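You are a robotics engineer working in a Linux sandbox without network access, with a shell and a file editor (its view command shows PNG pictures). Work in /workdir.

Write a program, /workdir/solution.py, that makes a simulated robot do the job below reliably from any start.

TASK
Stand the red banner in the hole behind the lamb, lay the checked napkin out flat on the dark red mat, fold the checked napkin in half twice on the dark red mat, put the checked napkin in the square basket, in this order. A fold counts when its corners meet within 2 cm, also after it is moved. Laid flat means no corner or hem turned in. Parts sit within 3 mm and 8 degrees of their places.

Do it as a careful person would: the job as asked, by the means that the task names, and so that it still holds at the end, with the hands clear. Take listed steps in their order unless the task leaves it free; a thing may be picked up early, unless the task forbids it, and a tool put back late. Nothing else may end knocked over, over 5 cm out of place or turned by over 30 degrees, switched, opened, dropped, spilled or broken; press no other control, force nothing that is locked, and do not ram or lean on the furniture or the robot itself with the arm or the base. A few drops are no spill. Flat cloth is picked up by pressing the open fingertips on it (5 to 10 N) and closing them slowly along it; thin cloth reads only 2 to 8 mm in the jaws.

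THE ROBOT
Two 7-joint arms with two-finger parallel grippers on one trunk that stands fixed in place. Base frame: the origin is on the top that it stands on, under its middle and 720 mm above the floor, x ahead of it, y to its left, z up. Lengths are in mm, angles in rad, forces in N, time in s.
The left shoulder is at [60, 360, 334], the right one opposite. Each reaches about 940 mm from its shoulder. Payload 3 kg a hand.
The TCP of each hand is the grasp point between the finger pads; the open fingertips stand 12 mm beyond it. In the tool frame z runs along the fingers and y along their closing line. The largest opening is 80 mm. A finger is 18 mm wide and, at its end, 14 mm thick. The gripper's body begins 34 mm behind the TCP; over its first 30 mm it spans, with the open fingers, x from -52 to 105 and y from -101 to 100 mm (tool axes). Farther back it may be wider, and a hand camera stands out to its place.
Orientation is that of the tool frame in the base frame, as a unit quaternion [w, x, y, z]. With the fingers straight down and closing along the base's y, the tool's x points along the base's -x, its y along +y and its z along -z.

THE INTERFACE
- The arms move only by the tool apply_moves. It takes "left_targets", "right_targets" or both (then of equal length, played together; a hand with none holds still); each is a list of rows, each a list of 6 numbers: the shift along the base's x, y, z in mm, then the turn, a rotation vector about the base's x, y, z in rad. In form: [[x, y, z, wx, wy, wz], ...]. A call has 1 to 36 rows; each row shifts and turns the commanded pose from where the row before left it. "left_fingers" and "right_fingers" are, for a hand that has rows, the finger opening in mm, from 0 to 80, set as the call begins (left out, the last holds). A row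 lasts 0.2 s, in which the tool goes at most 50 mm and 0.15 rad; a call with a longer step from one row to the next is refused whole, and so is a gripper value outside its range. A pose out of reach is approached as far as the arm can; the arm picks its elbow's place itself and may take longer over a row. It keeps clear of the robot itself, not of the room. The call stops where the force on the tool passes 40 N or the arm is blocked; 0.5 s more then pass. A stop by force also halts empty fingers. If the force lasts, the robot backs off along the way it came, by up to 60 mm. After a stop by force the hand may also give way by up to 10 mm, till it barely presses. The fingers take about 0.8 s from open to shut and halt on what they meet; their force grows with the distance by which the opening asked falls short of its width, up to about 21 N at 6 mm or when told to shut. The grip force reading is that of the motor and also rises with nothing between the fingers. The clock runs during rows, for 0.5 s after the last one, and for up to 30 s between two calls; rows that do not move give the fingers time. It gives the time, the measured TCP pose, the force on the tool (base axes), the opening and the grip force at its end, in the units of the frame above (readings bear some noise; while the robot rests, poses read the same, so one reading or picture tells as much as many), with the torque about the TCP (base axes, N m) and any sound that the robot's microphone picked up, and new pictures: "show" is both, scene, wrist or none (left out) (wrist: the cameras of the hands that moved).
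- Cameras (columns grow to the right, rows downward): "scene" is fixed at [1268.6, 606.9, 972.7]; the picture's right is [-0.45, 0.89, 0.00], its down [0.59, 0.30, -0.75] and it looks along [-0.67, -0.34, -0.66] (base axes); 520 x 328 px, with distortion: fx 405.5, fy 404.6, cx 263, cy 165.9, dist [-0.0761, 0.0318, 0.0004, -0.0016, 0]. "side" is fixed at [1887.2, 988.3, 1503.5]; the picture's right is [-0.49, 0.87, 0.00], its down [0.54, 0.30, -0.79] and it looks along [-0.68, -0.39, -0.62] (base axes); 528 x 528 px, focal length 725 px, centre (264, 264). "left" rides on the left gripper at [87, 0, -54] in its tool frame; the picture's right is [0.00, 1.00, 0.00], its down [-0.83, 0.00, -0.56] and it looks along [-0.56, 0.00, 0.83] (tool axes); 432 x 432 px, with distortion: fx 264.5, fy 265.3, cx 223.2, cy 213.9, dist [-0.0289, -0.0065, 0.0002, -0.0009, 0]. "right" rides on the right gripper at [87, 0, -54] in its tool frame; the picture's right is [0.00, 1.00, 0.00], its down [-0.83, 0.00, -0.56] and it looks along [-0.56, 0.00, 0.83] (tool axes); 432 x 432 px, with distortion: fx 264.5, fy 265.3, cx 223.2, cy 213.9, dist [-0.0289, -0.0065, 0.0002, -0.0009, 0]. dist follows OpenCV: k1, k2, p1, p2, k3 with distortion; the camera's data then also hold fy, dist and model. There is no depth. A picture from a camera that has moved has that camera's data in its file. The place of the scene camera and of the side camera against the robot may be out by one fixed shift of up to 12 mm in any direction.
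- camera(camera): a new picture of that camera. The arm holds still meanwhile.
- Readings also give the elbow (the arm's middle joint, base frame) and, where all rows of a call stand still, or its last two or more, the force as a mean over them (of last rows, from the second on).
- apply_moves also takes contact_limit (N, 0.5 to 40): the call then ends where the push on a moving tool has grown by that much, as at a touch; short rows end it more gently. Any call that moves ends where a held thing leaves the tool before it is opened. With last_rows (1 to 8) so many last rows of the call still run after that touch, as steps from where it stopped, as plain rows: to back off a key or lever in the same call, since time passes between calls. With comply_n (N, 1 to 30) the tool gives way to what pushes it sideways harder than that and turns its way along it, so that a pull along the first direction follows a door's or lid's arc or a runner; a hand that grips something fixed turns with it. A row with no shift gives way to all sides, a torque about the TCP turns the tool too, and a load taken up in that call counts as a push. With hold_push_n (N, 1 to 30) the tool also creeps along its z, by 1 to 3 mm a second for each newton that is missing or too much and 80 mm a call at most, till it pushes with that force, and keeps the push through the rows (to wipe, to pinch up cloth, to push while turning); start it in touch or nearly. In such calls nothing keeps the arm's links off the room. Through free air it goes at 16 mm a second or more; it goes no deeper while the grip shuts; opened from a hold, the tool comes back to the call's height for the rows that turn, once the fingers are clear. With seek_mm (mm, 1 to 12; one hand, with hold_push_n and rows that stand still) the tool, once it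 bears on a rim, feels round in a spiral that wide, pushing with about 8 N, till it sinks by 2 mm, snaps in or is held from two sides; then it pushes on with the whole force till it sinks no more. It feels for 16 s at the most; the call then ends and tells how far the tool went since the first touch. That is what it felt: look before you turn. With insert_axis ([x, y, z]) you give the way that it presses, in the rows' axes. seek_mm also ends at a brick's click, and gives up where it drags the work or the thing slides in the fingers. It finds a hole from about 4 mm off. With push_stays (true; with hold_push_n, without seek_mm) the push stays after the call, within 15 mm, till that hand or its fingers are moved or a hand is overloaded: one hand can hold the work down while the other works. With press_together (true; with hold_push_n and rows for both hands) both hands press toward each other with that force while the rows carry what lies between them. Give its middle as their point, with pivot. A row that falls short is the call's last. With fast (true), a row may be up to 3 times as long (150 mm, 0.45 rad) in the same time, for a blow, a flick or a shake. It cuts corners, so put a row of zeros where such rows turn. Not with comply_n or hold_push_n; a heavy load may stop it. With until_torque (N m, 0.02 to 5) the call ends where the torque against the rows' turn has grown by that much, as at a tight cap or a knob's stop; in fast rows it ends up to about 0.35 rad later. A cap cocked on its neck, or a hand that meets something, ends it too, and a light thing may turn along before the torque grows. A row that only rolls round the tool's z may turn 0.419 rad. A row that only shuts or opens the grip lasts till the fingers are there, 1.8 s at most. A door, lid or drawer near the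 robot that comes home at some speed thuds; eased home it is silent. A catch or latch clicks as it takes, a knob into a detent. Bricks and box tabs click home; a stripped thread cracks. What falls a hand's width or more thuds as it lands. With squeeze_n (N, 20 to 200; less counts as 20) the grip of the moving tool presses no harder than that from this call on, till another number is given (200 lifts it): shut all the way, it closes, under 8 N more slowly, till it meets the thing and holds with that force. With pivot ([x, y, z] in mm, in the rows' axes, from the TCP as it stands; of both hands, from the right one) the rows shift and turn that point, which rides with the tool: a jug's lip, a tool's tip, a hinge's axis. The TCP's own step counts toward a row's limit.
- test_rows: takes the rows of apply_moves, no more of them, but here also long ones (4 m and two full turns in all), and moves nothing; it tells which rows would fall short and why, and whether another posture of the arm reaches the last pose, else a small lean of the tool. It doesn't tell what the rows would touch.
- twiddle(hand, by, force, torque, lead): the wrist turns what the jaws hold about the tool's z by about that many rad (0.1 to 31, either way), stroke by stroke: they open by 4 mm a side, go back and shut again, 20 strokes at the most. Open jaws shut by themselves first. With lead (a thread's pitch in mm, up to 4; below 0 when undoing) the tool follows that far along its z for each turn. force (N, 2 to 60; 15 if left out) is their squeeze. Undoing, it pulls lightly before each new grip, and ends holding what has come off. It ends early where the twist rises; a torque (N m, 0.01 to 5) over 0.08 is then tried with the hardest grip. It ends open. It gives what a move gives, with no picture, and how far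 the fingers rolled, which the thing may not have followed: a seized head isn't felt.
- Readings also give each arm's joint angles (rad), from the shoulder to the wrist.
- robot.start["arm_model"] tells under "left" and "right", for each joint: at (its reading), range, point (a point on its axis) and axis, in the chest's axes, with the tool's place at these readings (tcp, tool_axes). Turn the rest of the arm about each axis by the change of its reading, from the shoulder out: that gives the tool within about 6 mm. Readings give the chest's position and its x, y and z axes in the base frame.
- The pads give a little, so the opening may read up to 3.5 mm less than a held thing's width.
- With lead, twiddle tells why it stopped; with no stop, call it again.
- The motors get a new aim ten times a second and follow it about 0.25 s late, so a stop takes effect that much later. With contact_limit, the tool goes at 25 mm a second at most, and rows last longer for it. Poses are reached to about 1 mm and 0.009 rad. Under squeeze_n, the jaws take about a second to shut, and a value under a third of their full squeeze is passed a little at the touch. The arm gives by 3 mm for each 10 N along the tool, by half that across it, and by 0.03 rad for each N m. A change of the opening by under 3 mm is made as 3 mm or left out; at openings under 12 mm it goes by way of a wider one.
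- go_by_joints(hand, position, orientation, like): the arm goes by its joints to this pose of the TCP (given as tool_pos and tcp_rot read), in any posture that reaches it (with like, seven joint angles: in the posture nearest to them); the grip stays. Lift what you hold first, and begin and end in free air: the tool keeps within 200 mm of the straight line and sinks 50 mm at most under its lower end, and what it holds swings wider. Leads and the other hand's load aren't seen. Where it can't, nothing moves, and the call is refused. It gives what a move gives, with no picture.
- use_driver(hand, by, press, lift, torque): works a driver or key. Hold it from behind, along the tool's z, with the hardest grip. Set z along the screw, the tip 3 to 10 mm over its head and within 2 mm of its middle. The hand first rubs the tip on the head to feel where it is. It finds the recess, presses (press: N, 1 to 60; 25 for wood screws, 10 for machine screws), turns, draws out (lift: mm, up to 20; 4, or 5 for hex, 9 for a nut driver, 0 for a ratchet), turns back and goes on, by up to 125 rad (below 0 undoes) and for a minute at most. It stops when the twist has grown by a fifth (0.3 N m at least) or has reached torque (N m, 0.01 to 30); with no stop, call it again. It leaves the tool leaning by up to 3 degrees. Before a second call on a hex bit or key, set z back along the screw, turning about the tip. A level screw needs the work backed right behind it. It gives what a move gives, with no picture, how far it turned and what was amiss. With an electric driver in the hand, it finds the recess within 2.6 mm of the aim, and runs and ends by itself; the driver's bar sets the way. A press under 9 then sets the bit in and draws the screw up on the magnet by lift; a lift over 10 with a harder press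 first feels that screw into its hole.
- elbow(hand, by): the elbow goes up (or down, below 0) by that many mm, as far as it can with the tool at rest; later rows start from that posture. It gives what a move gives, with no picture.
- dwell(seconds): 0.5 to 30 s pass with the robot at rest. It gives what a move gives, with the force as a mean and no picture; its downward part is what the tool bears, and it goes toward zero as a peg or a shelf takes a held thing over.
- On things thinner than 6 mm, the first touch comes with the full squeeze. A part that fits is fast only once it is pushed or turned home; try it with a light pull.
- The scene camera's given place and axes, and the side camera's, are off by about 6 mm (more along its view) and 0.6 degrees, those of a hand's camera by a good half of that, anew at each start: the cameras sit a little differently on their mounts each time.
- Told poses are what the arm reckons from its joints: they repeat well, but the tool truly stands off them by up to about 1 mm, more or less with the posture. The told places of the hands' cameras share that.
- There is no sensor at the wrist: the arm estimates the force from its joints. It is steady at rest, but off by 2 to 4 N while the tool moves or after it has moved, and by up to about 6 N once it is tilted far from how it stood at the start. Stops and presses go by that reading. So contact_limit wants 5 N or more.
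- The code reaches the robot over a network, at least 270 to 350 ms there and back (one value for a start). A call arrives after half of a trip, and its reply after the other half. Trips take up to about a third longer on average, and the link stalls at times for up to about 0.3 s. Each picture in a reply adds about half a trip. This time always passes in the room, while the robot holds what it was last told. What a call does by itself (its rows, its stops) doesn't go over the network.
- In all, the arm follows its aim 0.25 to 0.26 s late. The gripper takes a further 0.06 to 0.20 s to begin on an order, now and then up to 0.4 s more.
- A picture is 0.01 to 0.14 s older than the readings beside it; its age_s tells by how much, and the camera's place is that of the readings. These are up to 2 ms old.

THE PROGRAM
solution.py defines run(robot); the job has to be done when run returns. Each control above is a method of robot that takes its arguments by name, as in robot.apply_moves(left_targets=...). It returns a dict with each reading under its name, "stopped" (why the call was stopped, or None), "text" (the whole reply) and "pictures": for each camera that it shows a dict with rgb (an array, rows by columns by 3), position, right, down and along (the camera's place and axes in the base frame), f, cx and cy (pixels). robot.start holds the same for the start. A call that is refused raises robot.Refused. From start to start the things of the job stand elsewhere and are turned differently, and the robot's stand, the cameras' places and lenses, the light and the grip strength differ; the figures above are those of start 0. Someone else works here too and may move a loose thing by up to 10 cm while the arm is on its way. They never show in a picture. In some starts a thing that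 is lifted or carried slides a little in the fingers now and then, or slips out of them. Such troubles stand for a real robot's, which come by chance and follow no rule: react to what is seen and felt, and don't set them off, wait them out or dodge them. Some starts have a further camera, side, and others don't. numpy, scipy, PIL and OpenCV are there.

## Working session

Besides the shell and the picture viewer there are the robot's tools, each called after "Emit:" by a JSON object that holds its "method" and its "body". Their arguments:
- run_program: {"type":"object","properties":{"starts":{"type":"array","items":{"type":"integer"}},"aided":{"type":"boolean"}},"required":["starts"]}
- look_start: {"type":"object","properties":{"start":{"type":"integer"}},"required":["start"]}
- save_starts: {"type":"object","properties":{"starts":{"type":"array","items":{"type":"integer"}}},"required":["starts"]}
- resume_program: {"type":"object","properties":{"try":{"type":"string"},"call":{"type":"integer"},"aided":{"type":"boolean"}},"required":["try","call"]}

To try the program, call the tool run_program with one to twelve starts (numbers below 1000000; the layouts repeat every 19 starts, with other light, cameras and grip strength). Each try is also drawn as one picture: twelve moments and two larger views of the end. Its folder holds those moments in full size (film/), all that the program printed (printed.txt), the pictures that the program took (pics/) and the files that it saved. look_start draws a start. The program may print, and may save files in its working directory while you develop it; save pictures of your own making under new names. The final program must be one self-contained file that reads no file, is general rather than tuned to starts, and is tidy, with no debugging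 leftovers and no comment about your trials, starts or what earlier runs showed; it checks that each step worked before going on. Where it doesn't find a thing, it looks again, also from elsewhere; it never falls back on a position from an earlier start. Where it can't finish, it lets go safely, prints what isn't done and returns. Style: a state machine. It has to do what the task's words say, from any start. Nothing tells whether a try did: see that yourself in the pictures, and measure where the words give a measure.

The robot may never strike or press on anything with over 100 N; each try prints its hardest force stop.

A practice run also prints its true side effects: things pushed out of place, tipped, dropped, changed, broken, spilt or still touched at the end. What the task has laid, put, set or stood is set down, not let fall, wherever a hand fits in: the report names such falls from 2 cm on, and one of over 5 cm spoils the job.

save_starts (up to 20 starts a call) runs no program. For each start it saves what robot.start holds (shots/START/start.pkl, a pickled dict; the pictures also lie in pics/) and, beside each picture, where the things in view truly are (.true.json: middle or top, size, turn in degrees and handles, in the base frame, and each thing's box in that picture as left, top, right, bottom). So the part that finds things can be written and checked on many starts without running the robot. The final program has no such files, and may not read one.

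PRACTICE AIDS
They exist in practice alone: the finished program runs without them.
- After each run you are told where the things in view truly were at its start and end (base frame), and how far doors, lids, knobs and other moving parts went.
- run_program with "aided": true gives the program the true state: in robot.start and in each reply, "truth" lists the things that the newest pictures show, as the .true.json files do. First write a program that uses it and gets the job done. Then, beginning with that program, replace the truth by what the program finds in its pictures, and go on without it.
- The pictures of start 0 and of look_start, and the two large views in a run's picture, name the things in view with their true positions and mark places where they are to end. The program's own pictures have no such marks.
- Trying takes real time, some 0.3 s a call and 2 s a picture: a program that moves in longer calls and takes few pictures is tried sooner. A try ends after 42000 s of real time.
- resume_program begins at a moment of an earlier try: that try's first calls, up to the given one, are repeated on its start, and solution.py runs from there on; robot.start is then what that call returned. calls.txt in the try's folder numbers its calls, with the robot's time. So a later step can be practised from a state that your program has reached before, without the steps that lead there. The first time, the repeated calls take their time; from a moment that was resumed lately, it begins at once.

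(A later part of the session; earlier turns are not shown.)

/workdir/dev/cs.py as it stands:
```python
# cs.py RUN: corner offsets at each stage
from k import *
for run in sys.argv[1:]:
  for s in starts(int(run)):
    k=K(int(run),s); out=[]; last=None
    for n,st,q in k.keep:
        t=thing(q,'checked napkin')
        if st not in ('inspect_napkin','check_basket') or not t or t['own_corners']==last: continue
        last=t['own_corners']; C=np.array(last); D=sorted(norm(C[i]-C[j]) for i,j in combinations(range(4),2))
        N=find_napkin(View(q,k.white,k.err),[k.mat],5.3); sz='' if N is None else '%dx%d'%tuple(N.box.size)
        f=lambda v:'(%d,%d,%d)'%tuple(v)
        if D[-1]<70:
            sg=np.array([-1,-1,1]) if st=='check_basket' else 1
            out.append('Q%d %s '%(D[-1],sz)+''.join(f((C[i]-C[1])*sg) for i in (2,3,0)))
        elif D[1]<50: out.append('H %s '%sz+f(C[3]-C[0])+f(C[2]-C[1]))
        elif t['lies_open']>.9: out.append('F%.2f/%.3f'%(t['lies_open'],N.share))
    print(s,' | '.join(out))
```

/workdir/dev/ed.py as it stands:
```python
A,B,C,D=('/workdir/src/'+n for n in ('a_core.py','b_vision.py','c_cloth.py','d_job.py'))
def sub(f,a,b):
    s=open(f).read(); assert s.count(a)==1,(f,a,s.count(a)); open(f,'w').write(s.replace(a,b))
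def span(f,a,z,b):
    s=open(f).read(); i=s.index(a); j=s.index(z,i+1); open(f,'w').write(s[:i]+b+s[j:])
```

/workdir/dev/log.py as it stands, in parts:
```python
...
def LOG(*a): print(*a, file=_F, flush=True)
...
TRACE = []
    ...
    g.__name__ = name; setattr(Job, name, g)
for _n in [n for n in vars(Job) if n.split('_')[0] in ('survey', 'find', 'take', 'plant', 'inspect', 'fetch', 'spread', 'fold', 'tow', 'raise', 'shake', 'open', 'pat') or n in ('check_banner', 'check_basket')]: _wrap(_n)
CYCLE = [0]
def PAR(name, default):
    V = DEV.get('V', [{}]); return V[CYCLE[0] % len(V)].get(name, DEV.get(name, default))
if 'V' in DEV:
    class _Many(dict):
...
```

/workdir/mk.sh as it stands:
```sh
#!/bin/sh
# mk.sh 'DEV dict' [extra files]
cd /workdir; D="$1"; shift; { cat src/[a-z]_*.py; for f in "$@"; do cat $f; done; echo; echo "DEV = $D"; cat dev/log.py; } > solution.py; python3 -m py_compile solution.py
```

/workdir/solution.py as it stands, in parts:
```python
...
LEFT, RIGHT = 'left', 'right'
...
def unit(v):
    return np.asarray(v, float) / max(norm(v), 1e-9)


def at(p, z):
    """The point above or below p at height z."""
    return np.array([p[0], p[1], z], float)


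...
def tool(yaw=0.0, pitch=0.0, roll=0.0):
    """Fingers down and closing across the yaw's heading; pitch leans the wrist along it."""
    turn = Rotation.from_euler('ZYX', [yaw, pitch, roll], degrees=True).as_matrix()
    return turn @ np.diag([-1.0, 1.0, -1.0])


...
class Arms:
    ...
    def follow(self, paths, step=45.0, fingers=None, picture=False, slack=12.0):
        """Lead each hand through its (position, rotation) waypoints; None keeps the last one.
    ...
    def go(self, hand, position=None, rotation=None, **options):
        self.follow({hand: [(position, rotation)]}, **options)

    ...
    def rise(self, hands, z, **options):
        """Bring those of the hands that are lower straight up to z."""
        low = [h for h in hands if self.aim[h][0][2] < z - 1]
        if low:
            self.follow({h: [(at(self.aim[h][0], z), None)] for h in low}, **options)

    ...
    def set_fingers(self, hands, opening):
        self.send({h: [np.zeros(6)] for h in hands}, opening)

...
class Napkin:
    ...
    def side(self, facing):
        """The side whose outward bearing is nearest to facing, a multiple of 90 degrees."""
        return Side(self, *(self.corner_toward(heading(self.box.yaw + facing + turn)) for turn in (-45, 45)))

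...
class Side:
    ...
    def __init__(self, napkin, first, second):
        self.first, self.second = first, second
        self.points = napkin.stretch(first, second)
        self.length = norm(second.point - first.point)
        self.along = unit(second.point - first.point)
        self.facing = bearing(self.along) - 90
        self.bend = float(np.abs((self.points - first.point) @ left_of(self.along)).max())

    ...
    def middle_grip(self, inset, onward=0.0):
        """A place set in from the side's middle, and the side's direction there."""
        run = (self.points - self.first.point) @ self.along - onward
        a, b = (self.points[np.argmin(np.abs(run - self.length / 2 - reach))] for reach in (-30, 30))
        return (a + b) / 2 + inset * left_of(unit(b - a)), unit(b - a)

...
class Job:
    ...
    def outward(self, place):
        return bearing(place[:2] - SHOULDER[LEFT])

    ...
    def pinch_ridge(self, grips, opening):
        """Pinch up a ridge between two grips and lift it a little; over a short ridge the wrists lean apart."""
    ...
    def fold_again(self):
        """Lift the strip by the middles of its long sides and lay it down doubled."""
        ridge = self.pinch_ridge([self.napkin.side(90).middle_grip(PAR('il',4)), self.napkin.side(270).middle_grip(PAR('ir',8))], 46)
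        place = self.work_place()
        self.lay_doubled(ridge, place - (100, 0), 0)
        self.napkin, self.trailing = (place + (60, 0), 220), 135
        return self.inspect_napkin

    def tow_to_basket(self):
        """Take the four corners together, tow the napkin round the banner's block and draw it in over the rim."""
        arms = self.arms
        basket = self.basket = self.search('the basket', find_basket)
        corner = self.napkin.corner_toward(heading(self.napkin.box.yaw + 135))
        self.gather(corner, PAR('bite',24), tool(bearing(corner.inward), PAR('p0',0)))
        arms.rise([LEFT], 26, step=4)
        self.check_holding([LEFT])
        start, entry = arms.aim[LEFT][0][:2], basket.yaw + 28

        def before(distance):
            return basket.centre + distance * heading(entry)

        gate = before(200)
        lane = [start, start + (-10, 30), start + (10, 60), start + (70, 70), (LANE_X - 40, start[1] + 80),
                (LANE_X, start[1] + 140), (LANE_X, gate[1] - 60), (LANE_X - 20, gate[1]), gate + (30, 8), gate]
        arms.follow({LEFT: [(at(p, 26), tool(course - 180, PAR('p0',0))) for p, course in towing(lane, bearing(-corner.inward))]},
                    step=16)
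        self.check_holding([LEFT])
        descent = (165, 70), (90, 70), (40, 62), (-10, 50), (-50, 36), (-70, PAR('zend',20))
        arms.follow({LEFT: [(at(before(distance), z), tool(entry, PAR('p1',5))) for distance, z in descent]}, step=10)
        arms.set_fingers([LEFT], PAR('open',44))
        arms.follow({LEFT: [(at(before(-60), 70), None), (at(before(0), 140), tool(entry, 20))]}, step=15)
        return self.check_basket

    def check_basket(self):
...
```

```bash
cd /workdir/dev; cat > /tmp/e.py <<'EOF'
from ed import *
sub(C,"""        self.along = unit(second.point - first.point)
""","""        self.along = unit(second.point - first.point)
        self.middle = (first.point + second.point) / 2
""")
sub(D,"""        ridge = self.pinch_ridge([self.napkin.side(90).middle_grip(PAR('il',4)), self.napkin.side(270).middle_grip(PAR('ir',8))], 46)
""","""        hems, crease = self.napkin.side(90), self.napkin.side(270)
        askew = (crease.middle - hems.middle) @ hems.along
        ridge = self.pinch_ridge([hems.middle_grip(PAR('il',4)), crease.middle_grip(PAR('ir',8), PAR('ka',1)*askew)], 46)
        PAR('askew=%.1f'%askew,0)
""")
sub(D,"PAR('bite',24)","PAR('bite',28)")
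sub(D,"""        arms.follow({LEFT: [(at(before(-60), 70), None), (at(before(0), 140), tool(entry, 20))]}, step=15)
        return self.check_basket
""","""        arms.go(LEFT, at(before(-60), 66), step=15)
        self.pat(before(-55), 44)
        self.pat(before(-70), 30)
        arms.go(LEFT, at(before(0), 140), tool(entry, 20), step=15)
        return self.check_basket

    def pat(self, place, opening):
        \"\"\"Lay down a corner that the grip has left arched, and stroke it outward.\"\"\"
        arms = self.arms
        arms.follow({LEFT: [(at(place, 66), None)] * 4}, fingers=12)
        arms.follow({LEFT: [(at(place, z), None) for z in (33, 24.5, 24.5)]}, step=[10, 2, 1])
        arms.set_fingers([LEFT], opening)
        arms.rise([LEFT], 66, step=15)
""")
sub('/workdir/dev/log.py',"""def PAR(name, default):
""","""def PAR(name, default):
    if '=' in name: LOG('   ', name); TRACE.append(name)
""")
EOF
python3 /tmp/e.py 2>&1 || PYTHONPATH=. python3 /tmp/e.py; cd ..; ./mk.sh "{'stop':{'shake_out_napkin':1}}"; grep -n "askew" solution.py | head
```

```text
Traceback (most recent call last):
  File "/tmp/e.py", line 1, in <module>
    from ed import *
ModuleNotFoundError: No module named 'ed'
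184:            askew = Rotation.from_matrix(r @ self.rotation(hand).T).magnitude()
185:            if norm(p - self.position(hand)) > slack or askew > 0.1:
1127:        askew = (crease.middle - hems.middle) @ hems.along
1128:        ridge = self.pinch_ridge([hems.middle_grip(PAR('il',4)), crease.middle_grip(PAR('ir',8), PAR('ka',1)*askew)], 46)
1129:        PAR('askew=%.1f'%askew,0)
```

Emit:
{"method": "run_program", "body": {"starts": [130,131,132,133,134,135,136,137,138,139,140,141], "aided": true}}

```text
start 130: the program ran to its end; ended at 304 s after 95 calls; force stops 0; side effects: none; picture: runs/082_start130/film.png
truly, at the start (base frame, mm): plaster lamb middle [229.0, 228.0, 40.0], turned -163.0 degrees; easter banner middle [341.0, 224.0, 73.0], turned -95.0 degrees; checked napkin middle [599.0, 322.0, 11.0], its own corners [[504.0, 440.0, 1.0], [507.0, 224.0, 1.0], [690.0, 192.0, 1.0], [683.0, 427.0, 1.0]], 48% lying open; dark red mat top [404.0, -149.0, 4.0], turned -91.0 degrees; square basket top [361.0, 413.0, 5.0], turned -90.0 degrees; white egg middle [546.0, 742.0, 71.0], turned 0.0 degrees; square basket middle [361.0, 413.0, 15.0], turned -90.0 degrees; dark red mat middle [404.0, -149.0, 2.0], turned -91.0 degrees; white egg middle [494.0, 794.0, 71.0], turned 0.0 degrees; dye bowl middle [290.0, 750.0, 80.0], turned 0.0 degrees; banner block middle [343.0, 251.0, 12.0], turned -95.0 degrees; boiled egg tray middle [520.0, 820.0, 50.0], turned 90.0 degrees; white egg middle [546.0, 846.0, 71.0], turned 0.0 degrees
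truly, at the end (base frame, mm): plaster lamb middle [229.0, 228.0, 40.0], turned -163.0 degrees; easter banner middle [294.0, 226.0, 71.0], turned -35.0 degrees; checked napkin middle [436.0, 402.0, 19.0], its own corners [[491.0, 499.0, 1.0], [283.0, 374.0, 18.0], [295.0, 371.0, 24.0], [472.0, 474.0, 1.0]], 32% lying open; dark red mat top [404.0, -149.0, 4.0], turned -91.0 degrees; square basket top [361.0, 413.0, 5.0], turned -90.0 degrees; square basket middle [361.0, 413.0, 15.0], turned -90.0 degrees; banner block middle [341.0, 252.0, 12.0], turned -94.0 degrees; small t-shirt middle [369.0, -584.0, 52.0], its own corners (two of the hem, then the upper outer ends) [[479.0, -559.0, 55.0], [476.0, -634.0, 49.0], [397.0, -651.0, 51.0], [400.0, -521.0, 52.0]], the middle of its top edge [480.0, -582.0, 51.0], 29% lying open; folded t-shirt middle [376.0, -582.0, 31.0], turned -89.0 degrees; folded t-shirt middle [387.0, -589.0, 10.0], turned -91.0 degrees; dye bowl middle [290.0, 750.0, 80.0], turned 0.0 degrees; white egg middle [546.0, 742.0, 71.0], turned 0.0 degrees
Traceback (most recent call last):
  File "solution.py", line 1261, in run
    else: job.run()
          ~~~~~~~^^
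  File "solution.py", line 747, in run
    state, setbacks = state(), 0
                      ~~~~~^^
  File "solution.py", line 1234, in g
    try: return f(self)
                ~^^^^^^
  File "solution.py", line 1158, in tow_to_basket
    self.pat(before(-55), 44)
    ~~~~~~~~^^^^^^^^^^^^^^^^^
TypeError: _wrap.<locals>.g() takes 1 positional argument but 3 were given

find plan [0.48] fetc [0.73] spre [1.00] fold [0.52/6,8] askew=8.7 fold [0.29/28] tow_ t=304 real 673

start 131: the program ran to its end; ended at 290 s after 93 calls; force stops 0; side effects: none; picture: runs/082_start131/film.png
truly, at the start (base frame, mm): plaster lamb middle [267.0, 217.0, 40.0], turned -179.0 degrees; easter banner middle [392.0, 206.0, 73.0], turned -73.0 degrees; checked napkin middle [599.0, 322.0, 11.0], its own corners [[504.0, 440.0, 1.0], [507.0, 224.0, 1.0], [690.0, 192.0, 1.0], [683.0, 427.0, 1.0]], 48% lying open; dark red mat top [424.0, -152.0, 4.0], turned -92.0 degrees; square basket top [361.0, 413.0, 5.0], turned -90.0 degrees; square basket middle [361.0, 413.0, 15.0], turned -90.0 degrees; dark red mat middle [424.0, -152.0, 2.0], turned -92.0 degrees; banner block middle [383.0, 232.0, 12.0], turned -73.0 degrees; white egg middle [546.0, 742.0, 71.0], turned 0.0 degrees; dye bowl middle [290.0, 750.0, 80.0], turned 0.0 degrees; white egg middle [494.0, 794.0, 71.0], turned 0.0 degrees; boiled egg tray middle [520.0, 820.0, 50.0], turned 90.0 degrees; white egg middle [546.0, 846.0, 71.0], turned 0.0 degrees
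truly, at the end (base frame, mm): plaster lamb middle [267.0, 217.0, 40.0], turned -179.0 degrees; easter banner middle [335.0, 203.0, 71.0], turned -29.0 degrees; checked napkin middle [381.0, 414.0, 14.0], its own corners [[297.0, 384.0, 8.0], [281.0, 375.0, 14.0], [285.0, 370.0, 19.0], [305.0, 386.0, 9.0]], 24% lying open; dark red mat top [424.0, -152.0, 4.0], turned -92.0 degrees; square basket top [361.0, 413.0, 5.0], turned -90.0 degrees; square basket middle [361.0, 413.0, 15.0], turned -90.0 degrees; banner block middle [384.0, 231.0, 12.0], turned -73.0 degrees; small t-shirt middle [369.0, -584.0, 52.0], its own corners (two of the hem, then the upper outer ends) [[479.0, -559.0, 55.0], [476.0, -634.0, 49.0], [397.0, -651.0, 51.0], [400.0, -521.0, 52.0]], the middle of its top edge [480.0, -582.0, 51.0], 29% lying open; folded t-shirt middle [376.0, -582.0, 31.0], turned -89.0 degrees; folded t-shirt middle [387.0, -589.0, 10.0], turned -91.0 degrees; dye bowl middle [290.0, 750.0, 80.0], turned 0.0 degrees; white egg middle [546.0, 742.0, 71.0], turned 0.0 degrees; dark red mat middle [424.0, -152.0, 2.0], turned -92.0 degrees; white egg middle [494.0, 794.0, 71.0], turned 0.0 degrees
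Traceback (most recent call last):
  File "solution.py", line 1261, in run
    else: job.run()
          ~~~~~~~^^
  File "solution.py", line 747, in run
    state, setbacks = state(), 0
                      ~~~~~^^
  File "solution.py", line 1234, in g
    try: return f(self)
                ~^^^^^^
  File "solution.py", line 1158, in tow_to_basket
    self.pat(before(-55), 44)
    ~~~~~~~~^^^^^^^^^^^^^^^^^
TypeError: _wrap.<locals>.g() takes 1 positional argument but 3 were given

find plan [0.48] fetc [0.78] spre [1.00] fold [0.52/6,9] askew=7.7 fold [0.29/27] tow_ t=290 real 647

start 132: the program ran to its end; ended at 409 s after 138 calls; force stops 1, the hardest at 45 N; side effects: none; picture: runs/082_start132/film.png
truly, at the start (base frame, mm): plaster lamb middle [271.0, 226.0, 40.0], turned 153.0 degrees; easter banner middle [408.0, 218.0, 73.0], turned -81.0 degrees; checked napkin middle [599.0, 322.0, 11.0], its own corners [[504.0, 440.0, 1.0], [507.0, 224.0, 1.0], [690.0, 192.0, 1.0], [683.0, 427.0, 1.0]], 48% lying open; dark red mat top [406.0, -148.0, 4.0], turned -91.0 degrees; square basket top [361.0, 413.0, 5.0], turned -90.0 degrees; square basket middle [361.0, 413.0, 15.0], turned -90.0 degrees; white egg middle [546.0, 742.0, 71.0], turned 0.0 degrees; dye bowl middle [290.0, 750.0, 80.0], turned 0.0 degrees; white egg middle [494.0, 794.0, 71.0], turned 0.0 degrees; banner block middle [404.0, 245.0, 12.0], turned -81.0 degrees; dark red mat middle [406.0, -148.0, 2.0], turned -91.0 degrees; boiled egg tray middle [520.0, 820.0, 50.0], turned 90.0 degrees; white egg middle [546.0, 846.0, 71.0], turned 0.0 degrees
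truly, at the end (base frame, mm): plaster lamb middle [270.0, 226.0, 40.0], turned 153.0 degrees; easter banner middle [333.0, 193.0, 71.0], turned -29.0 degrees; checked napkin middle [370.0, 408.0, 16.0], its own corners [[274.0, 372.0, 24.0], [280.0, 363.0, 23.0], [280.0, 370.0, 20.0], [284.0, 370.0, 17.0]], 21% lying open; dark red mat top [406.0, -148.0, 4.0], turned -91.0 degrees; square basket top [361.0, 413.0, 5.0], turned -90.0 degrees; square basket middle [361.0, 413.0, 15.0], turned -90.0 degrees; banner block middle [405.0, 245.0, 12.0], turned -82.0 degrees; small t-shirt middle [369.0, -584.0, 52.0], its own corners (two of the hem, then the upper outer ends) [[479.0, -559.0, 55.0], [476.0, -634.0, 49.0], [397.0, -651.0, 51.0], [400.0, -521.0, 52.0]], the middle of its top edge [480.0, -582.0, 51.0], 29% lying open; folded t-shirt middle [376.0, -582.0, 31.0], turned -89.0 degrees; folded t-shirt middle [387.0, -589.0, 10.0], turned -91.0 degrees; dye bowl middle [290.0, 750.0, 80.0], turned 0.0 degrees; white egg middle [546.0, 742.0, 71.0], turned 0.0 degrees
spread_napkin: the left hand fell short of its aim
tow_to_basket: stopped in row 1 (left hand): the force on the tool passed its limit at 45 N (the readings are from after the stop)
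Traceback (most recent call last):
  File "solution.py", line 1261, in run
    else: job.run()
          ~~~~~~~^^
  File "solution.py", line 747, in run
    state, setbacks = state(), 0
                      ~~~~~^^
  File "solution.py", line 1234, in g
    try: return f(self)
                ~^^^^^^
  File "solution.py", line 1158, in tow_to_basket
    self.pat(before(-55), 44)
    ~~~~~~~~^^^^^^^^^^^^^^^^^
TypeError: _wrap.<locals>.g() takes 1 positional argument but 3 were given

find plan [0.48] fetc [0.77] spre [0.99] spre [0.47] spre [1.00] fold [0.52/7,8] askew=8.0 fold [0.25/15] tow_ [0.24/16] tow_ t=409 real 838

start 133: the program ran to its end; ended at 285 s after 92 calls; force stops 0; side effects: none; picture: runs/082_start133/film.png
truly, at the start (base frame, mm): plaster lamb middle [226.0, 230.0, 40.0], turned 152.0 degrees; easter banner middle [435.0, 214.0, 73.0], turned -84.0 degrees; checked napkin middle [599.0, 322.0, 11.0], its own corners [[504.0, 440.0, 1.0], [507.0, 224.0, 1.0], [690.0, 192.0, 1.0], [683.0, 427.0, 1.0]], 48% lying open; dark red mat top [447.0, -151.0, 4.0], turned -90.0 degrees; square basket top [361.0, 413.0, 5.0], turned -90.0 degrees; square basket middle [361.0, 413.0, 15.0], turned -90.0 degrees; banner block middle [432.0, 241.0, 12.0], turned -84.0 degrees; dark red mat middle [447.0, -151.0, 2.0], turned -90.0 degrees; dye bowl middle [290.0, 750.0, 80.0], turned 0.0 degrees; white egg middle [546.0, 742.0, 71.0], turned 0.0 degrees
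truly, at the end (base frame, mm): plaster lamb middle [226.0, 231.0, 40.0], turned 152.0 degrees; easter banner middle [288.0, 195.0, 71.0], turned -34.0 degrees; checked napkin middle [355.0, 425.0, 10.0], its own corners [[268.0, 367.0, 12.0], [286.0, 361.0, 24.0], [288.0, 367.0, 12.0], [280.0, 370.0, 11.0]], 26% lying open; dark red mat top [447.0, -151.0, 4.0], turned -90.0 degrees; square basket top [361.0, 413.0, 5.0], turned -90.0 degrees; square basket middle [361.0, 413.0, 15.0], turned -90.0 degrees; banner block middle [432.0, 241.0, 12.0], turned -84.0 degrees; small t-shirt middle [369.0, -584.0, 52.0], its own corners (two of the hem, then the upper outer ends) [[479.0, -559.0, 55.0], [476.0, -634.0, 49.0], [397.0, -651.0, 51.0], [400.0, -521.0, 52.0]], the middle of its top edge [480.0, -582.0, 51.0], 29% lying open; folded t-shirt middle [376.0, -582.0, 31.0], turned -89.0 degrees; folded t-shirt middle [387.0, -589.0, 10.0], turned -91.0 degrees; dye bowl middle [290.0, 750.0, 80.0], turned 0.0 degrees; white egg middle [546.0, 742.0, 71.0], turned 0.0 degrees; dark red mat middle [447.0, -151.0, 2.0], turned -90.0 degrees
Traceback (most recent call last):
  File "solution.py", line 1261, in run
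    else: job.run()
          ~~~~~~~^^
  File "solution.py", line 747, in run
    state, setbacks = state(), 0
                      ~~~~~^^
  File "solution.py", line 1234, in g
    try: return f(self)
                ~^^^^^^
  File "solution.py", line 1158, in tow_to_basket
    self.pat(before(-55), 44)
    ~~~~~~~~^^^^^^^^^^^^^^^^^
TypeError: _wrap.<locals>.g() takes 1 positional argument but 3 were given

find plan [0.48] fetc [0.72] spre [0.99] fold [0.51/9,12] askew=6.3 fold [0.28/21] tow_ t=284 real 636

start 134: the program ran to its end; ended at 287 s after 92 calls; force stops 0; side effects: none; picture: runs/082_start134/film.png
truly, at the start (base frame, mm): plaster lamb middle [292.0, 217.0, 40.0], turned 162.0 degrees; easter banner middle [437.0, 200.0, 73.0], turned -83.0 degrees; checked napkin middle [599.0, 322.0, 11.0], its own corners [[504.0, 440.0, 1.0], [507.0, 224.0, 1.0], [690.0, 192.0, 1.0], [683.0, 427.0, 1.0]], 48% lying open; dark red mat top [414.0, -150.0, 4.0], turned -90.0 degrees; square basket top [361.0, 413.0, 5.0], turned -90.0 degrees; square basket middle [361.0, 413.0, 15.0], turned -90.0 degrees; dark red mat middle [414.0, -150.0, 2.0], turned -90.0 degrees; banner block middle [433.0, 227.0, 12.0], turned -83.0 degrees; dye bowl middle [290.0, 750.0, 80.0], turned 0.0 degrees
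truly, at the end (base frame, mm): plaster lamb middle [292.0, 217.0, 40.0], turned 162.0 degrees; easter banner middle [358.0, 190.0, 71.0], turned -29.0 degrees; checked napkin middle [377.0, 404.0, 17.0], its own corners [[294.0, 375.0, 6.0], [277.0, 362.0, 26.0], [277.0, 360.0, 17.0], [299.0, 377.0, 10.0]], 20% lying open; dark red mat top [414.0, -150.0, 4.0], turned -90.0 degrees; square basket top [361.0, 413.0, 5.0], turned -90.0 degrees; square basket middle [361.0, 413.0, 15.0], turned -90.0 degrees; banner block middle [434.0, 226.0, 12.0], turned -83.0 degrees; small t-shirt middle [369.0, -584.0, 52.0], its own corners (two of the hem, then the upper outer ends) [[479.0, -559.0, 55.0], [476.0, -634.0, 49.0], [397.0, -651.0, 51.0], [400.0, -521.0, 52.0]], the middle of its top edge [480.0, -582.0, 51.0], 29% lying open; folded t-shirt middle [376.0, -582.0, 31.0], turned -89.0 degrees; folded t-shirt middle [387.0, -589.0, 10.0], turned -91.0 degrees; dye bowl middle [290.0, 750.0, 80.0], turned 0.0 degrees; white egg middle [546.0, 742.0, 71.0], turned 0.0 degrees; dark red mat middle [414.0, -150.0, 2.0], turned -90.0 degrees
Traceback (most recent call last):
  File "solution.py", line 1261, in run
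    else: job.run()
          ~~~~~~~^^
  File "solution.py", line 747, in run
    state, setbacks = state(), 0
                      ~~~~~^^
  File "solution.py", line 1234, in g
    try: return f(self)
                ~^^^^^^
  File "solution.py", line 1158, in tow_to_basket
    self.pat(before(-55), 44)
    ~~~~~~~~^^^^^^^^^^^^^^^^^
TypeError: _wrap.<locals>.g() takes 1 positional argument but 3 were given

find plan [0.48] fetc [0.76] spre [1.00] fold [0.52/9,16] askew=7.7 fold [0.28/19] tow_ t=286 real 663

start 135: the program ran to its end; ended at 347 s after 111 calls; force stops 0; side effects: none; picture: runs/082_start135/film.png
truly, at the start (base frame, mm): plaster lamb middle [277.0, 204.0, 40.0], turned -178.0 degrees; easter banner middle [411.0, 214.0, 73.0], turned -78.0 degrees; checked napkin middle [599.0, 322.0, 11.0], its own corners [[504.0, 440.0, 1.0], [507.0, 224.0, 1.0], [690.0, 192.0, 1.0], [683.0, 427.0, 1.0]], 48% lying open; dark red mat top [414.0, -145.0, 4.0], turned -89.0 degrees; square basket top [361.0, 413.0, 5.0], turned -90.0 degrees; square basket middle [361.0, 413.0, 15.0], turned -90.0 degrees; white egg middle [546.0, 742.0, 71.0], turned 0.0 degrees; dye bowl middle [290.0, 750.0, 80.0], turned 0.0 degrees; white egg middle [494.0, 794.0, 71.0], turned 0.0 degrees; dark red mat middle [414.0, -145.0, 2.0], turned -89.0 degrees; banner block middle [406.0, 241.0, 12.0], turned -78.0 degrees; boiled egg tray middle [520.0, 820.0, 50.0], turned 90.0 degrees; white egg middle [546.0, 846.0, 71.0], turned 0.0 degrees
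truly, at the end (base frame, mm): plaster lamb middle [277.0, 204.0, 40.0], turned -178.0 degrees; easter banner middle [346.0, 193.0, 71.0], turned -27.0 degrees; checked napkin middle [444.0, 385.0, 19.0], its own corners [[521.0, 317.0, 1.0], [282.0, 372.0, 10.0], [521.0, 293.0, 1.0], [535.0, 332.0, 1.0]], 32% lying open; dark red mat top [414.0, -145.0, 4.0], turned -89.0 degrees; square basket top [361.0, 413.0, 5.0], turned -90.0 degrees; square basket middle [361.0, 413.0, 15.0], turned -90.0 degrees; banner block middle [406.0, 241.0, 12.0], turned -78.0 degrees; small t-shirt middle [369.0, -584.0, 52.0], its own corners (two of the hem, then the upper outer ends) [[479.0, -559.0, 55.0], [476.0, -634.0, 49.0], [397.0, -651.0, 51.0], [400.0, -521.0, 52.0]], the middle of its top edge [480.0, -582.0, 51.0], 29% lying open; folded t-shirt middle [376.0, -582.0, 31.0], turned -89.0 degrees; folded t-shirt middle [387.0, -589.0, 10.0], turned -91.0 degrees; dye bowl middle [290.0, 750.0, 80.0], turned 0.0 degrees; white egg middle [546.0, 742.0, 71.0], turned 0.0 degrees
Traceback (most recent call last):
  File "solution.py", line 1261, in run
    else: job.run()
          ~~~~~~~^^
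  File "solution.py", line 747, in run
    state, setbacks = state(), 0
                      ~~~~~^^
  File "solution.py", line 1234, in g
    try: return f(self)
                ~^^^^^^
  File "solution.py", line 1158, in tow_to_basket
    self.pat(before(-55), 44)
    ~~~~~~~~^^^^^^^^^^^^^^^^^
TypeError: _wrap.<locals>.g() takes 1 positional argument but 3 were given

find plan [0.48] fetc [0.75] spre [0.98] spre [0.97] fold [0.53/5,8] askew=6.5 fold [0.27/25] tow_ t=347 real 746

start 136: the program ran to its end; ended at 294 s after 94 calls; force stops 0; side effects: none; picture: runs/082_start136/film.png
truly, at the start (base frame, mm): plaster lamb middle [225.0, 224.0, 40.0], turned 161.0 degrees; easter banner middle [430.0, 217.0, 73.0], turned -98.0 degrees; checked napkin middle [599.0, 322.0, 11.0], its own corners [[504.0, 440.0, 1.0], [507.0, 224.0, 1.0], [690.0, 192.0, 1.0], [683.0, 427.0, 1.0]], 48% lying open; dark red mat top [419.0, -157.0, 4.0], turned -89.0 degrees; square basket top [361.0, 413.0, 5.0], turned -90.0 degrees; square basket middle [361.0, 413.0, 15.0], turned -90.0 degrees; dark red mat middle [419.0, -157.0, 2.0], turned -89.0 degrees; white egg middle [546.0, 742.0, 71.0], turned 0.0 degrees; white egg middle [494.0, 794.0, 71.0], turned 0.0 degrees; dye bowl middle [290.0, 750.0, 80.0], turned 0.0 degrees; banner block middle [433.0, 244.0, 12.0], turned -98.0 degrees
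truly, at the end (base frame, mm): plaster lamb middle [225.0, 224.0, 40.0], turned 161.0 degrees; easter banner middle [290.0, 196.0, 71.0], turned -34.0 degrees; checked napkin middle [371.0, 411.0, 16.0], its own corners [[290.0, 371.0, 7.0], [283.0, 364.0, 22.0], [282.0, 366.0, 20.0], [292.0, 367.0, 8.0]], 20% lying open; dark red mat top [419.0, -157.0, 4.0], turned -89.0 degrees; square basket top [361.0, 413.0, 5.0], turned -90.0 degrees; square basket middle [361.0, 413.0, 15.0], turned -90.0 degrees; banner block middle [433.0, 244.0, 12.0], turned -98.0 degrees; small t-shirt middle [369.0, -584.0, 52.0], its own corners (two of the hem, then the upper outer ends) [[479.0, -559.0, 55.0], [476.0, -634.0, 49.0], [397.0, -651.0, 51.0], [400.0, -521.0, 52.0]], the middle of its top edge [480.0, -582.0, 51.0], 29% lying open; folded t-shirt middle [376.0, -582.0, 31.0], turned -89.0 degrees; folded t-shirt middle [387.0, -589.0, 10.0], turned -91.0 degrees; dye bowl middle [290.0, 750.0, 80.0], turned 0.0 degrees; white egg middle [546.0, 742.0, 71.0], turned 0.0 degrees; dark red mat middle [419.0, -157.0, 2.0], turned -89.0 degrees
Traceback (most recent call last):
  File "solution.py", line 1261, in run
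    else: job.run()
          ~~~~~~~^^
  File "solution.py", line 747, in run
    state, setbacks = state(), 0
                      ~~~~~^^
  File "solution.py", line 1234, in g
    try: return f(self)
                ~^^^^^^
  File "solution.py", line 1158, in tow_to_basket
    self.pat(before(-55), 44)
    ~~~~~~~~^^^^^^^^^^^^^^^^^
TypeError: _wrap.<locals>.g() takes 1 positional argument but 3 were given

find plan [0.48] fetc [0.73] spre [1.00] fold [0.52/5,8] askew=6.7 fold [0.27/6] tow_ t=294 real 652

start 137: the program ran to its end; ended at 292 s after 93 calls; force stops 0; side effects: none; picture: runs/082_start137/film.png
truly, at the start (base frame, mm): plaster lamb middle [275.0, 246.0, 40.0], turned 169.0 degrees; easter banner middle [432.0, 209.0, 73.0], turned -103.0 degrees; checked napkin middle [599.0, 322.0, 11.0], its own corners [[504.0, 440.0, 1.0], [507.0, 224.0, 1.0], [690.0, 192.0, 1.0], [683.0, 427.0, 1.0]], 48% lying open; dark red mat top [438.0, -153.0, 4.0], turned -91.0 degrees; square basket top [361.0, 413.0, 5.0], turned -90.0 degrees; dark red mat middle [438.0, -153.0, 2.0], turned -91.0 degrees; square basket middle [361.0, 413.0, 15.0], turned -90.0 degrees; banner block middle [438.0, 236.0, 12.0], turned -103.0 degrees; white egg middle [546.0, 742.0, 71.0], turned 0.0 degrees; dye bowl middle [290.0, 750.0, 80.0], turned 0.0 degrees; white egg middle [494.0, 794.0, 71.0], turned 0.0 degrees; boiled egg tray middle [520.0, 820.0, 50.0], turned 90.0 degrees; white egg middle [546.0, 846.0, 71.0], turned 0.0 degrees
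truly, at the end (base frame, mm): plaster lamb middle [275.0, 246.0, 40.0], turned 169.0 degrees; easter banner middle [344.0, 227.0, 71.0], turned -22.0 degrees; checked napkin middle [378.0, 418.0, 17.0], its own corners [[296.0, 379.0, 6.0], [273.0, 378.0, 14.0], [278.0, 373.0, 8.0], [303.0, 380.0, 7.0]], 20% lying open; dark red mat top [438.0, -153.0, 4.0], turned -91.0 degrees; square basket top [361.0, 413.0, 5.0], turned -90.0 degrees; square basket middle [361.0, 413.0, 15.0], turned -90.0 degrees; banner block middle [438.0, 235.0, 12.0], turned -102.0 degrees; small t-shirt middle [369.0, -584.0, 52.0], its own corners (two of the hem, then the upper outer ends) [[479.0, -559.0, 55.0], [476.0, -634.0, 49.0], [397.0, -651.0, 51.0], [400.0, -521.0, 52.0]], the middle of its top edge [480.0, -582.0, 51.0], 29% lying open; folded t-shirt middle [376.0, -582.0, 31.0], turned -89.0 degrees; folded t-shirt middle [387.0, -589.0, 10.0], turned -91.0 degrees; dye bowl middle [290.0, 750.0, 80.0], turned 0.0 degrees; white egg middle [546.0, 742.0, 71.0], turned 0.0 degrees; dark red mat middle [438.0, -153.0, 2.0], turned -91.0 degrees
Traceback (most recent call last):
  File "solution.py", line 1261, in run
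    else: job.run()
          ~~~~~~~^^
  File "solution.py", line 747, in run
    state, setbacks = state(), 0
                      ~~~~~^^
  File "solution.py", line 1234, in g
    try: return f(self)
                ~^^^^^^
  File "solution.py", line 1158, in tow_to_basket
    self.pat(before(-55), 44)
    ~~~~~~~~^^^^^^^^^^^^^^^^^
TypeError: _wrap.<locals>.g() takes 1 positional argument but 3 were given

find plan [0.48] fetc [0.74] spre [0.98] fold [0.52/6,7] askew=8.8 fold [0.28/27] tow_ t=292 real 658

start 138: the program ran to its end; ended at 292 s after 92 calls; force stops 0; side effects: none; picture: runs/082_start138/film.png
truly, at the start (base frame, mm): plaster lamb middle [269.0, 225.0, 40.0], turned 163.0 degrees; easter banner middle [439.0, 226.0, 73.0], turned -88.0 degrees; checked napkin middle [599.0, 322.0, 11.0], its own corners [[504.0, 440.0, 1.0], [507.0, 224.0, 1.0], [690.0, 192.0, 1.0], [683.0, 427.0, 1.0]], 48% lying open; dark red mat top [398.0, -149.0, 4.0], turned -90.0 degrees; square basket top [361.0, 413.0, 5.0], turned -90.0 degrees; square basket middle [361.0, 413.0, 15.0], turned -90.0 degrees; dark red mat middle [398.0, -149.0, 2.0], turned -90.0 degrees; banner block middle [438.0, 254.0, 12.0], turned -88.0 degrees; white egg middle [546.0, 742.0, 71.0], turned 0.0 degrees; white egg middle [494.0, 794.0, 71.0], turned 0.0 degrees; dye bowl middle [290.0, 750.0, 80.0], turned 0.0 degrees
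truly, at the end (base frame, mm): plaster lamb middle [269.0, 225.0, 40.0], turned 163.0 degrees; easter banner middle [333.0, 196.0, 71.0], turned -37.0 degrees; checked napkin middle [375.0, 408.0, 16.0], its own corners [[306.0, 382.0, 6.0], [275.0, 369.0, 18.0], [275.0, 367.0, 15.0], [300.0, 378.0, 6.0]], 21% lying open; dark red mat top [398.0, -149.0, 4.0], turned -90.0 degrees; square basket top [361.0, 413.0, 5.0], turned -90.0 degrees; square basket middle [361.0, 413.0, 15.0], turned -90.0 degrees; banner block middle [437.0, 252.0, 12.0], turned -87.0 degrees; small t-shirt middle [369.0, -584.0, 52.0], its own corners (two of the hem, then the upper outer ends) [[479.0, -559.0, 55.0], [476.0, -634.0, 49.0], [397.0, -651.0, 51.0], [400.0, -521.0, 52.0]], the middle of its top edge [480.0, -582.0, 51.0], 29% lying open; folded t-shirt middle [376.0, -582.0, 31.0], turned -89.0 degrees; folded t-shirt middle [387.0, -589.0, 10.0], turned -91.0 degrees; dye bowl middle [290.0, 750.0, 80.0], turned 0.0 degrees; white egg middle [546.0, 742.0, 71.0], turned 0.0 degrees
Traceback (most recent call last):
  File "solution.py", line 1261, in run
    else: job.run()
          ~~~~~~~^^
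  File "solution.py", line 747, in run
    state, setbacks = state(), 0
                      ~~~~~^^
  File "solution.py", line 1234, in g
    try: return f(self)
                ~^^^^^^
  File "solution.py", line 1158, in tow_to_basket
    self.pat(before(-55), 44)
    ~~~~~~~~^^^^^^^^^^^^^^^^^
TypeError: _wrap.<locals>.g() takes 1 positional argument but 3 were given

find plan [0.48] fetc [0.71] spre [0.99] fold [0.52/4,7] askew=7.7 fold [0.28/31] tow_ t=292 real 673

start 139: the program ran to its end; ended at 334 s after 110 calls; force stops 0; side effects: none; picture: runs/082_start139/film.png
truly, at the start (base frame, mm): plaster lamb middle [268.0, 437.0, 40.0], turned 177.0 degrees; easter banner middle [476.0, 413.0, 73.0], turned -57.0 degrees; checked napkin middle [599.0, 522.0, 11.0], its own corners [[504.0, 640.0, 1.0], [507.0, 424.0, 1.0], [690.0, 392.0, 1.0], [683.0, 627.0, 1.0]], 48% lying open; dark red mat top [394.0, 46.0, 4.0], turned -91.0 degrees; square basket top [361.0, 613.0, 5.0], turned -90.0 degrees; dark red mat middle [394.0, 46.0, 2.0], turned -91.0 degrees; banner block middle [462.0, 436.0, 12.0], turned -57.0 degrees; square basket middle [361.0, 613.0, 15.0], turned -90.0 degrees
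truly, at the end (base frame, mm): plaster lamb middle [268.0, 437.0, 40.0], turned 177.0 degrees; easter banner middle [340.0, 441.0, 71.0], turned 14.0 degrees; checked napkin middle [370.0, 615.0, 12.0], its own corners [[290.0, 566.0, 15.0], [288.0, 560.0, 17.0], [287.0, 561.0, 15.0], [295.0, 566.0, 11.0]], 25% lying open; dark red mat top [394.0, 46.0, 4.0], turned -91.0 degrees; square basket top [361.0, 613.0, 5.0], turned -90.0 degrees; square basket middle [361.0, 613.0, 15.0], turned -90.0 degrees; banner block middle [463.0, 435.0, 12.0], turned -58.0 degrees; small t-shirt middle [369.0, -384.0, 52.0], its own corners (two of the hem, then the upper outer ends) [[479.0, -359.0, 55.0], [476.0, -434.0, 49.0], [397.0, -451.0, 51.0], [400.0, -321.0, 52.0]], the middle of its top edge [480.0, -382.0, 51.0], 29% lying open; folded t-shirt middle [376.0, -382.0, 31.0], turned -89.0 degrees; folded t-shirt middle [387.0, -389.0, 10.0], turned -91.0 degrees; dye bowl middle [290.0, 950.0, 80.0], turned 0.0 degrees; white egg middle [546.0, 942.0, 71.0], turned 0.0 degrees
Traceback (most recent call last):
  File "solution.py", line 1261, in run
    else: job.run()
          ~~~~~~~^^
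  File "solution.py", line 747, in run
    state, setbacks = state(), 0
                      ~~~~~^^
  File "solution.py", line 1234, in g
    try: return f(self)
                ~^^^^^^
  File "solution.py", line 1158, in tow_to_basket
    self.pat(before(-55), 44)
    ~~~~~~~~^^^^^^^^^^^^^^^^^
TypeError: _wrap.<locals>.g() takes 1 positional argument but 3 were given

find plan [0.48] fetc [0.74] spre [1.00] spre [1.00] fold [0.52/5,9] askew=7.5 fold [0.27/7] tow_ t=334 real 732

start 140: the program ran to its end; ended at 288 s after 92 calls; force stops 0; side effects: none; picture: runs/082_start140/film.png
truly, at the start (base frame, mm): plaster lamb middle [273.0, 198.0, 40.0], turned 173.0 degrees; easter banner middle [403.0, 216.0, 73.0], turned -95.0 degrees; checked napkin middle [599.0, 322.0, 11.0], its own corners [[504.0, 440.0, 1.0], [507.0, 224.0, 1.0], [690.0, 192.0, 1.0], [683.0, 427.0, 1.0]], 48% lying open; dark red mat top [402.0, -154.0, 4.0], turned -90.0 degrees; square basket top [361.0, 413.0, 5.0], turned -90.0 degrees; square basket middle [361.0, 413.0, 15.0], turned -90.0 degrees; dark red mat middle [402.0, -154.0, 2.0], turned -90.0 degrees; banner block middle [405.0, 243.0, 12.0], turned -95.0 degrees; white egg middle [546.0, 742.0, 71.0], turned 0.0 degrees; white egg middle [494.0, 794.0, 71.0], turned 0.0 degrees; dye bowl middle [290.0, 750.0, 80.0], turned 0.0 degrees; boiled egg tray middle [520.0, 820.0, 50.0], turned 90.0 degrees
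truly, at the end (base frame, mm): plaster lamb middle [273.0, 198.0, 40.0], turned 173.0 degrees; easter banner middle [339.0, 176.0, 71.0], turned -37.0 degrees; checked napkin middle [373.0, 411.0, 16.0], its own corners [[291.0, 384.0, 6.0], [277.0, 381.0, 25.0], [274.0, 373.0, 14.0], [297.0, 375.0, 8.0]], 24% lying open; dark red mat top [402.0, -154.0, 4.0], turned -90.0 degrees; square basket top [361.0, 413.0, 5.0], turned -90.0 degrees; square basket middle [361.0, 413.0, 15.0], turned -90.0 degrees; banner block middle [405.0, 243.0, 12.0], turned -95.0 degrees; small t-shirt middle [369.0, -584.0, 52.0], its own corners (two of the hem, then the upper outer ends) [[479.0, -559.0, 55.0], [476.0, -634.0, 49.0], [397.0, -651.0, 51.0], [400.0, -521.0, 52.0]], the middle of its top edge [480.0, -582.0, 51.0], 29% lying open; folded t-shirt middle [376.0, -582.0, 31.0], turned -89.0 degrees; folded t-shirt middle [387.0, -589.0, 10.0], turned -91.0 degrees; dye bowl middle [290.0, 750.0, 80.0], turned 0.0 degrees; white egg middle [546.0, 742.0, 71.0], turned 0.0 degrees; dark red mat middle [402.0, -154.0, 2.0], turned -90.0 degrees
Traceback (most recent call last):
  File "solution.py", line 1261, in run
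    else: job.run()
          ~~~~~~~^^
  File "solution.py", line 747, in run
    state, setbacks = state(), 0
                      ~~~~~^^
  File "solution.py", line 1234, in g
    try: return f(self)
                ~^^^^^^
  File "solution.py", line 1158, in tow_to_basket
    self.pat(before(-55), 44)
    ~~~~~~~~^^^^^^^^^^^^^^^^^
TypeError: _wrap.<locals>.g() takes 1 positional argument but 3 were given

find plan [0.48] fetc [0.74] spre [0.99] fold [0.53/6,8] askew=8.0 fold [0.29/26] tow_ t=288 real 670

start 141: the program ran to its end; ended at 284 s after 92 calls; force stops 0; side effects: none; picture: runs/082_start141/film.png
truly, at the start (base frame, mm): plaster lamb middle [288.0, 199.0, 40.0], turned 172.0 degrees; easter banner middle [464.0, 207.0, 73.0], turned -57.0 degrees; checked napkin middle [599.0, 322.0, 11.0], its own corners [[504.0, 440.0, 1.0], [507.0, 224.0, 1.0], [690.0, 192.0, 1.0], [683.0, 427.0, 1.0]], 48% lying open; dark red mat top [413.0, -155.0, 4.0], turned -89.0 degrees; square basket top [361.0, 413.0, 5.0], turned -90.0 degrees; square basket middle [361.0, 413.0, 15.0], turned -90.0 degrees; banner block middle [449.0, 230.0, 12.0], turned -57.0 degrees; white egg middle [546.0, 742.0, 71.0], turned 0.0 degrees; dark red mat middle [413.0, -155.0, 2.0], turned -89.0 degrees; white egg middle [494.0, 794.0, 71.0], turned 0.0 degrees; dye bowl middle [290.0, 750.0, 80.0], turned 0.0 degrees
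truly, at the end (base frame, mm): plaster lamb middle [288.0, 199.0, 40.0], turned 172.0 degrees; easter banner middle [356.0, 179.0, 71.0], turned -31.0 degrees; checked napkin middle [352.0, 420.0, 11.0], its own corners [[266.0, 367.0, 16.0], [291.0, 370.0, 31.0], [288.0, 376.0, 9.0], [290.0, 361.0, 6.0]], 25% lying open; dark red mat top [413.0, -155.0, 4.0], turned -89.0 degrees; square basket top [361.0, 413.0, 5.0], turned -90.0 degrees; square basket middle [361.0, 413.0, 15.0], turned -90.0 degrees; banner block middle [450.0, 229.0, 12.0], turned -57.0 degrees; small t-shirt middle [369.0, -584.0, 52.0], its own corners (two of the hem, then the upper outer ends) [[479.0, -559.0, 55.0], [476.0, -634.0, 49.0], [397.0, -651.0, 51.0], [400.0, -521.0, 52.0]], the middle of its top edge [480.0, -582.0, 51.0], 29% lying open; folded t-shirt middle [376.0, -582.0, 31.0], turned -89.0 degrees; folded t-shirt middle [387.0, -589.0, 10.0], turned -91.0 degrees; dye bowl middle [290.0, 750.0, 80.0], turned 0.0 degrees; white egg middle [546.0, 742.0, 71.0], turned 0.0 degrees; dark red mat middle [413.0, -155.0, 2.0], turned -89.0 degrees
Traceback (most recent call last):
  File "solution.py", line 1261, in run
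    else: job.run()
          ~~~~~~~^^
  File "solution.py", line 747, in run
    state, setbacks = state(), 0
                      ~~~~~^^
  File "solution.py", line 1234, in g
    try: return f(self)
                ~^^^^^^
  File "solution.py", line 1158, in tow_to_basket
    self.pat(before(-55), 44)
    ~~~~~~~~^^^^^^^^^^^^^^^^^
TypeError: _wrap.<locals>.g() takes 1 positional argument but 3 were given

find plan [0.48] fetc [0.77] spre [1.00] fold [0.53/9,11] askew=6.3 fold [0.27/27] tow_ t=284 real 676
```

```bash
cd /workdir/dev; sed -i "s/'shake', 'open', 'pat')/'shake', 'open')/" log.py; python3 cs.py 82; python3 iv.py 82 150 2>&1 | tail -3; cat iv.py
```

```text
130 F1.00/0.955 | H 310x157 (-6,-6,0)(-6,-1,1) | Q28 166x159 (-6,-1,1)(-2,-28,-1)(9,-21,-1)
131 F1.00/0.952 | H 308x157 (-7,-5,0)(-6,0,-1) | Q26 169x161 (-3,1,-1)(4,-25,-1)(7,-15,-1)
132 F0.99/0.942 | F1.00/0.964 | H 310x156 (-6,-5,0)(-4,-1,-6) | Q15 158x153 (1,1,-4)(3,7,-7)(3,13,-7) | Q16 158x151 (5,3,-5)(8,3,-14)(9,11,-7)
133 F0.99/0.948 | H 310x155 (-7,-5,0)(-9,-2,-8) | Q20 156x165 (-6,-5,-9)(-3,2,-12)(1,14,-13)
134 F1.00/0.958 | H 310x155 (-8,-5,0)(-9,0,-13) | Q18 163x158 (-6,3,-14)(4,-12,-14)(10,-1,-14)
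135 F0.98/0.945 | F0.97/0.938 | H 310x156 (-6,-5,0)(-5,-2,0) | Q25 155x172 (-1,-2,-1)(3,4,-1)(13,19,-1)
136 F1.00/0.954 | H 308x156 (-6,-6,0)(-5,-1,-1) | Q6 157x160 (-2,-3,0)(1,-4,-1)(4,-4,-2)
137 F0.98/0.945 | H 308x156 (-5,-5,0)(-6,-2,-1) | Q27 171x160 (-6,-3,0)(0,-27,0)(7,-17,0)
138 F0.99/0.957 | H 309x156 (-4,-6,0)(-4,0,-2) | Q31 166x156 (-1,-1,0)(4,-25,0)(17,-26,0)
139 F1.00/0.956 | F1.00/0.971 | H 310x155 (-5,-7,0)(-5,2,-1) | Q7 158x160 (-2,-1,-1)(3,-3,-2)(4,3,-2)
140 F0.99/0.959 | H 310x156 (-6,-5,0)(-6,-2,-1) | Q25 170x161 (-5,0,-1)(1,-25,-1)(4,-18,-1)
141 F1.00/0.952 | H 309x155 (-7,-5,0)(-7,-1,-9) | Q27 155x173 (-3,-3,-11)(3,7,-12)(10,21,-12)
# iv.py RUN[:starts] [scale]: plan views of every inspection that differs from the one before
from k import *
a=sys.argv[1].split(':'); run=int(a[0]); rows=[]; S=int((sys.argv+[0,0])[2] or 170)
for s in (map(int,a[1].split(',')) if len(a)>1 else starts(run)):
    k=K(run,s); ims=[]; L=open('/workdir/runs/%03d_start%d/log.txt'%(run,s)).read().split('\n')
    acts=[(int(l.split()[-1]),l.split()[1]) for l in L if l.startswith('==') and 'inspect' not in l and 'check_b' not in l]; shots={}
    for n,st,q in k.keep:
        if st in ('inspect_napkin','check_basket'): shots[([(0,'')]+[x for x in acts if x[0]<n])[-1]]=(n,q)
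    for (c,name),(n,q) in shots.items():
        v=View(q,k.white,k.err); t=thing(q,'checked napkin'); N=find_napkin(v,[k.mat],5.3); c=N.box.centre if N else v.origin
        half=230 if N is None or N.box.size.max()>220 else 130
        P=Plan(v,at(c,5),half,1); im=u8(P.rgb)
        im=cv2.resize(np.ascontiguousarray(im.transpose(1,0,2)),(S,S),interpolation=cv2.INTER_AREA)
        if t:
            for i,p in enumerate(t['own_corners']): cv2.circle(im,tuple(((np.array(p[:2])-P.low)*S/2/half)[::-1].astype(int).tolist()),2,(0,255,0),-1)
        cv2.putText(im,'%s %d'%(name[:6],n),(3,12),0,0.4,(0,255,255),1); ims.append(im)
    for i in range(0,len(ims),10): rows.append(hcat(ims[i:i+10]))
cv2.imwrite('/workdir/tmp/m.png',vcat(rows))
```

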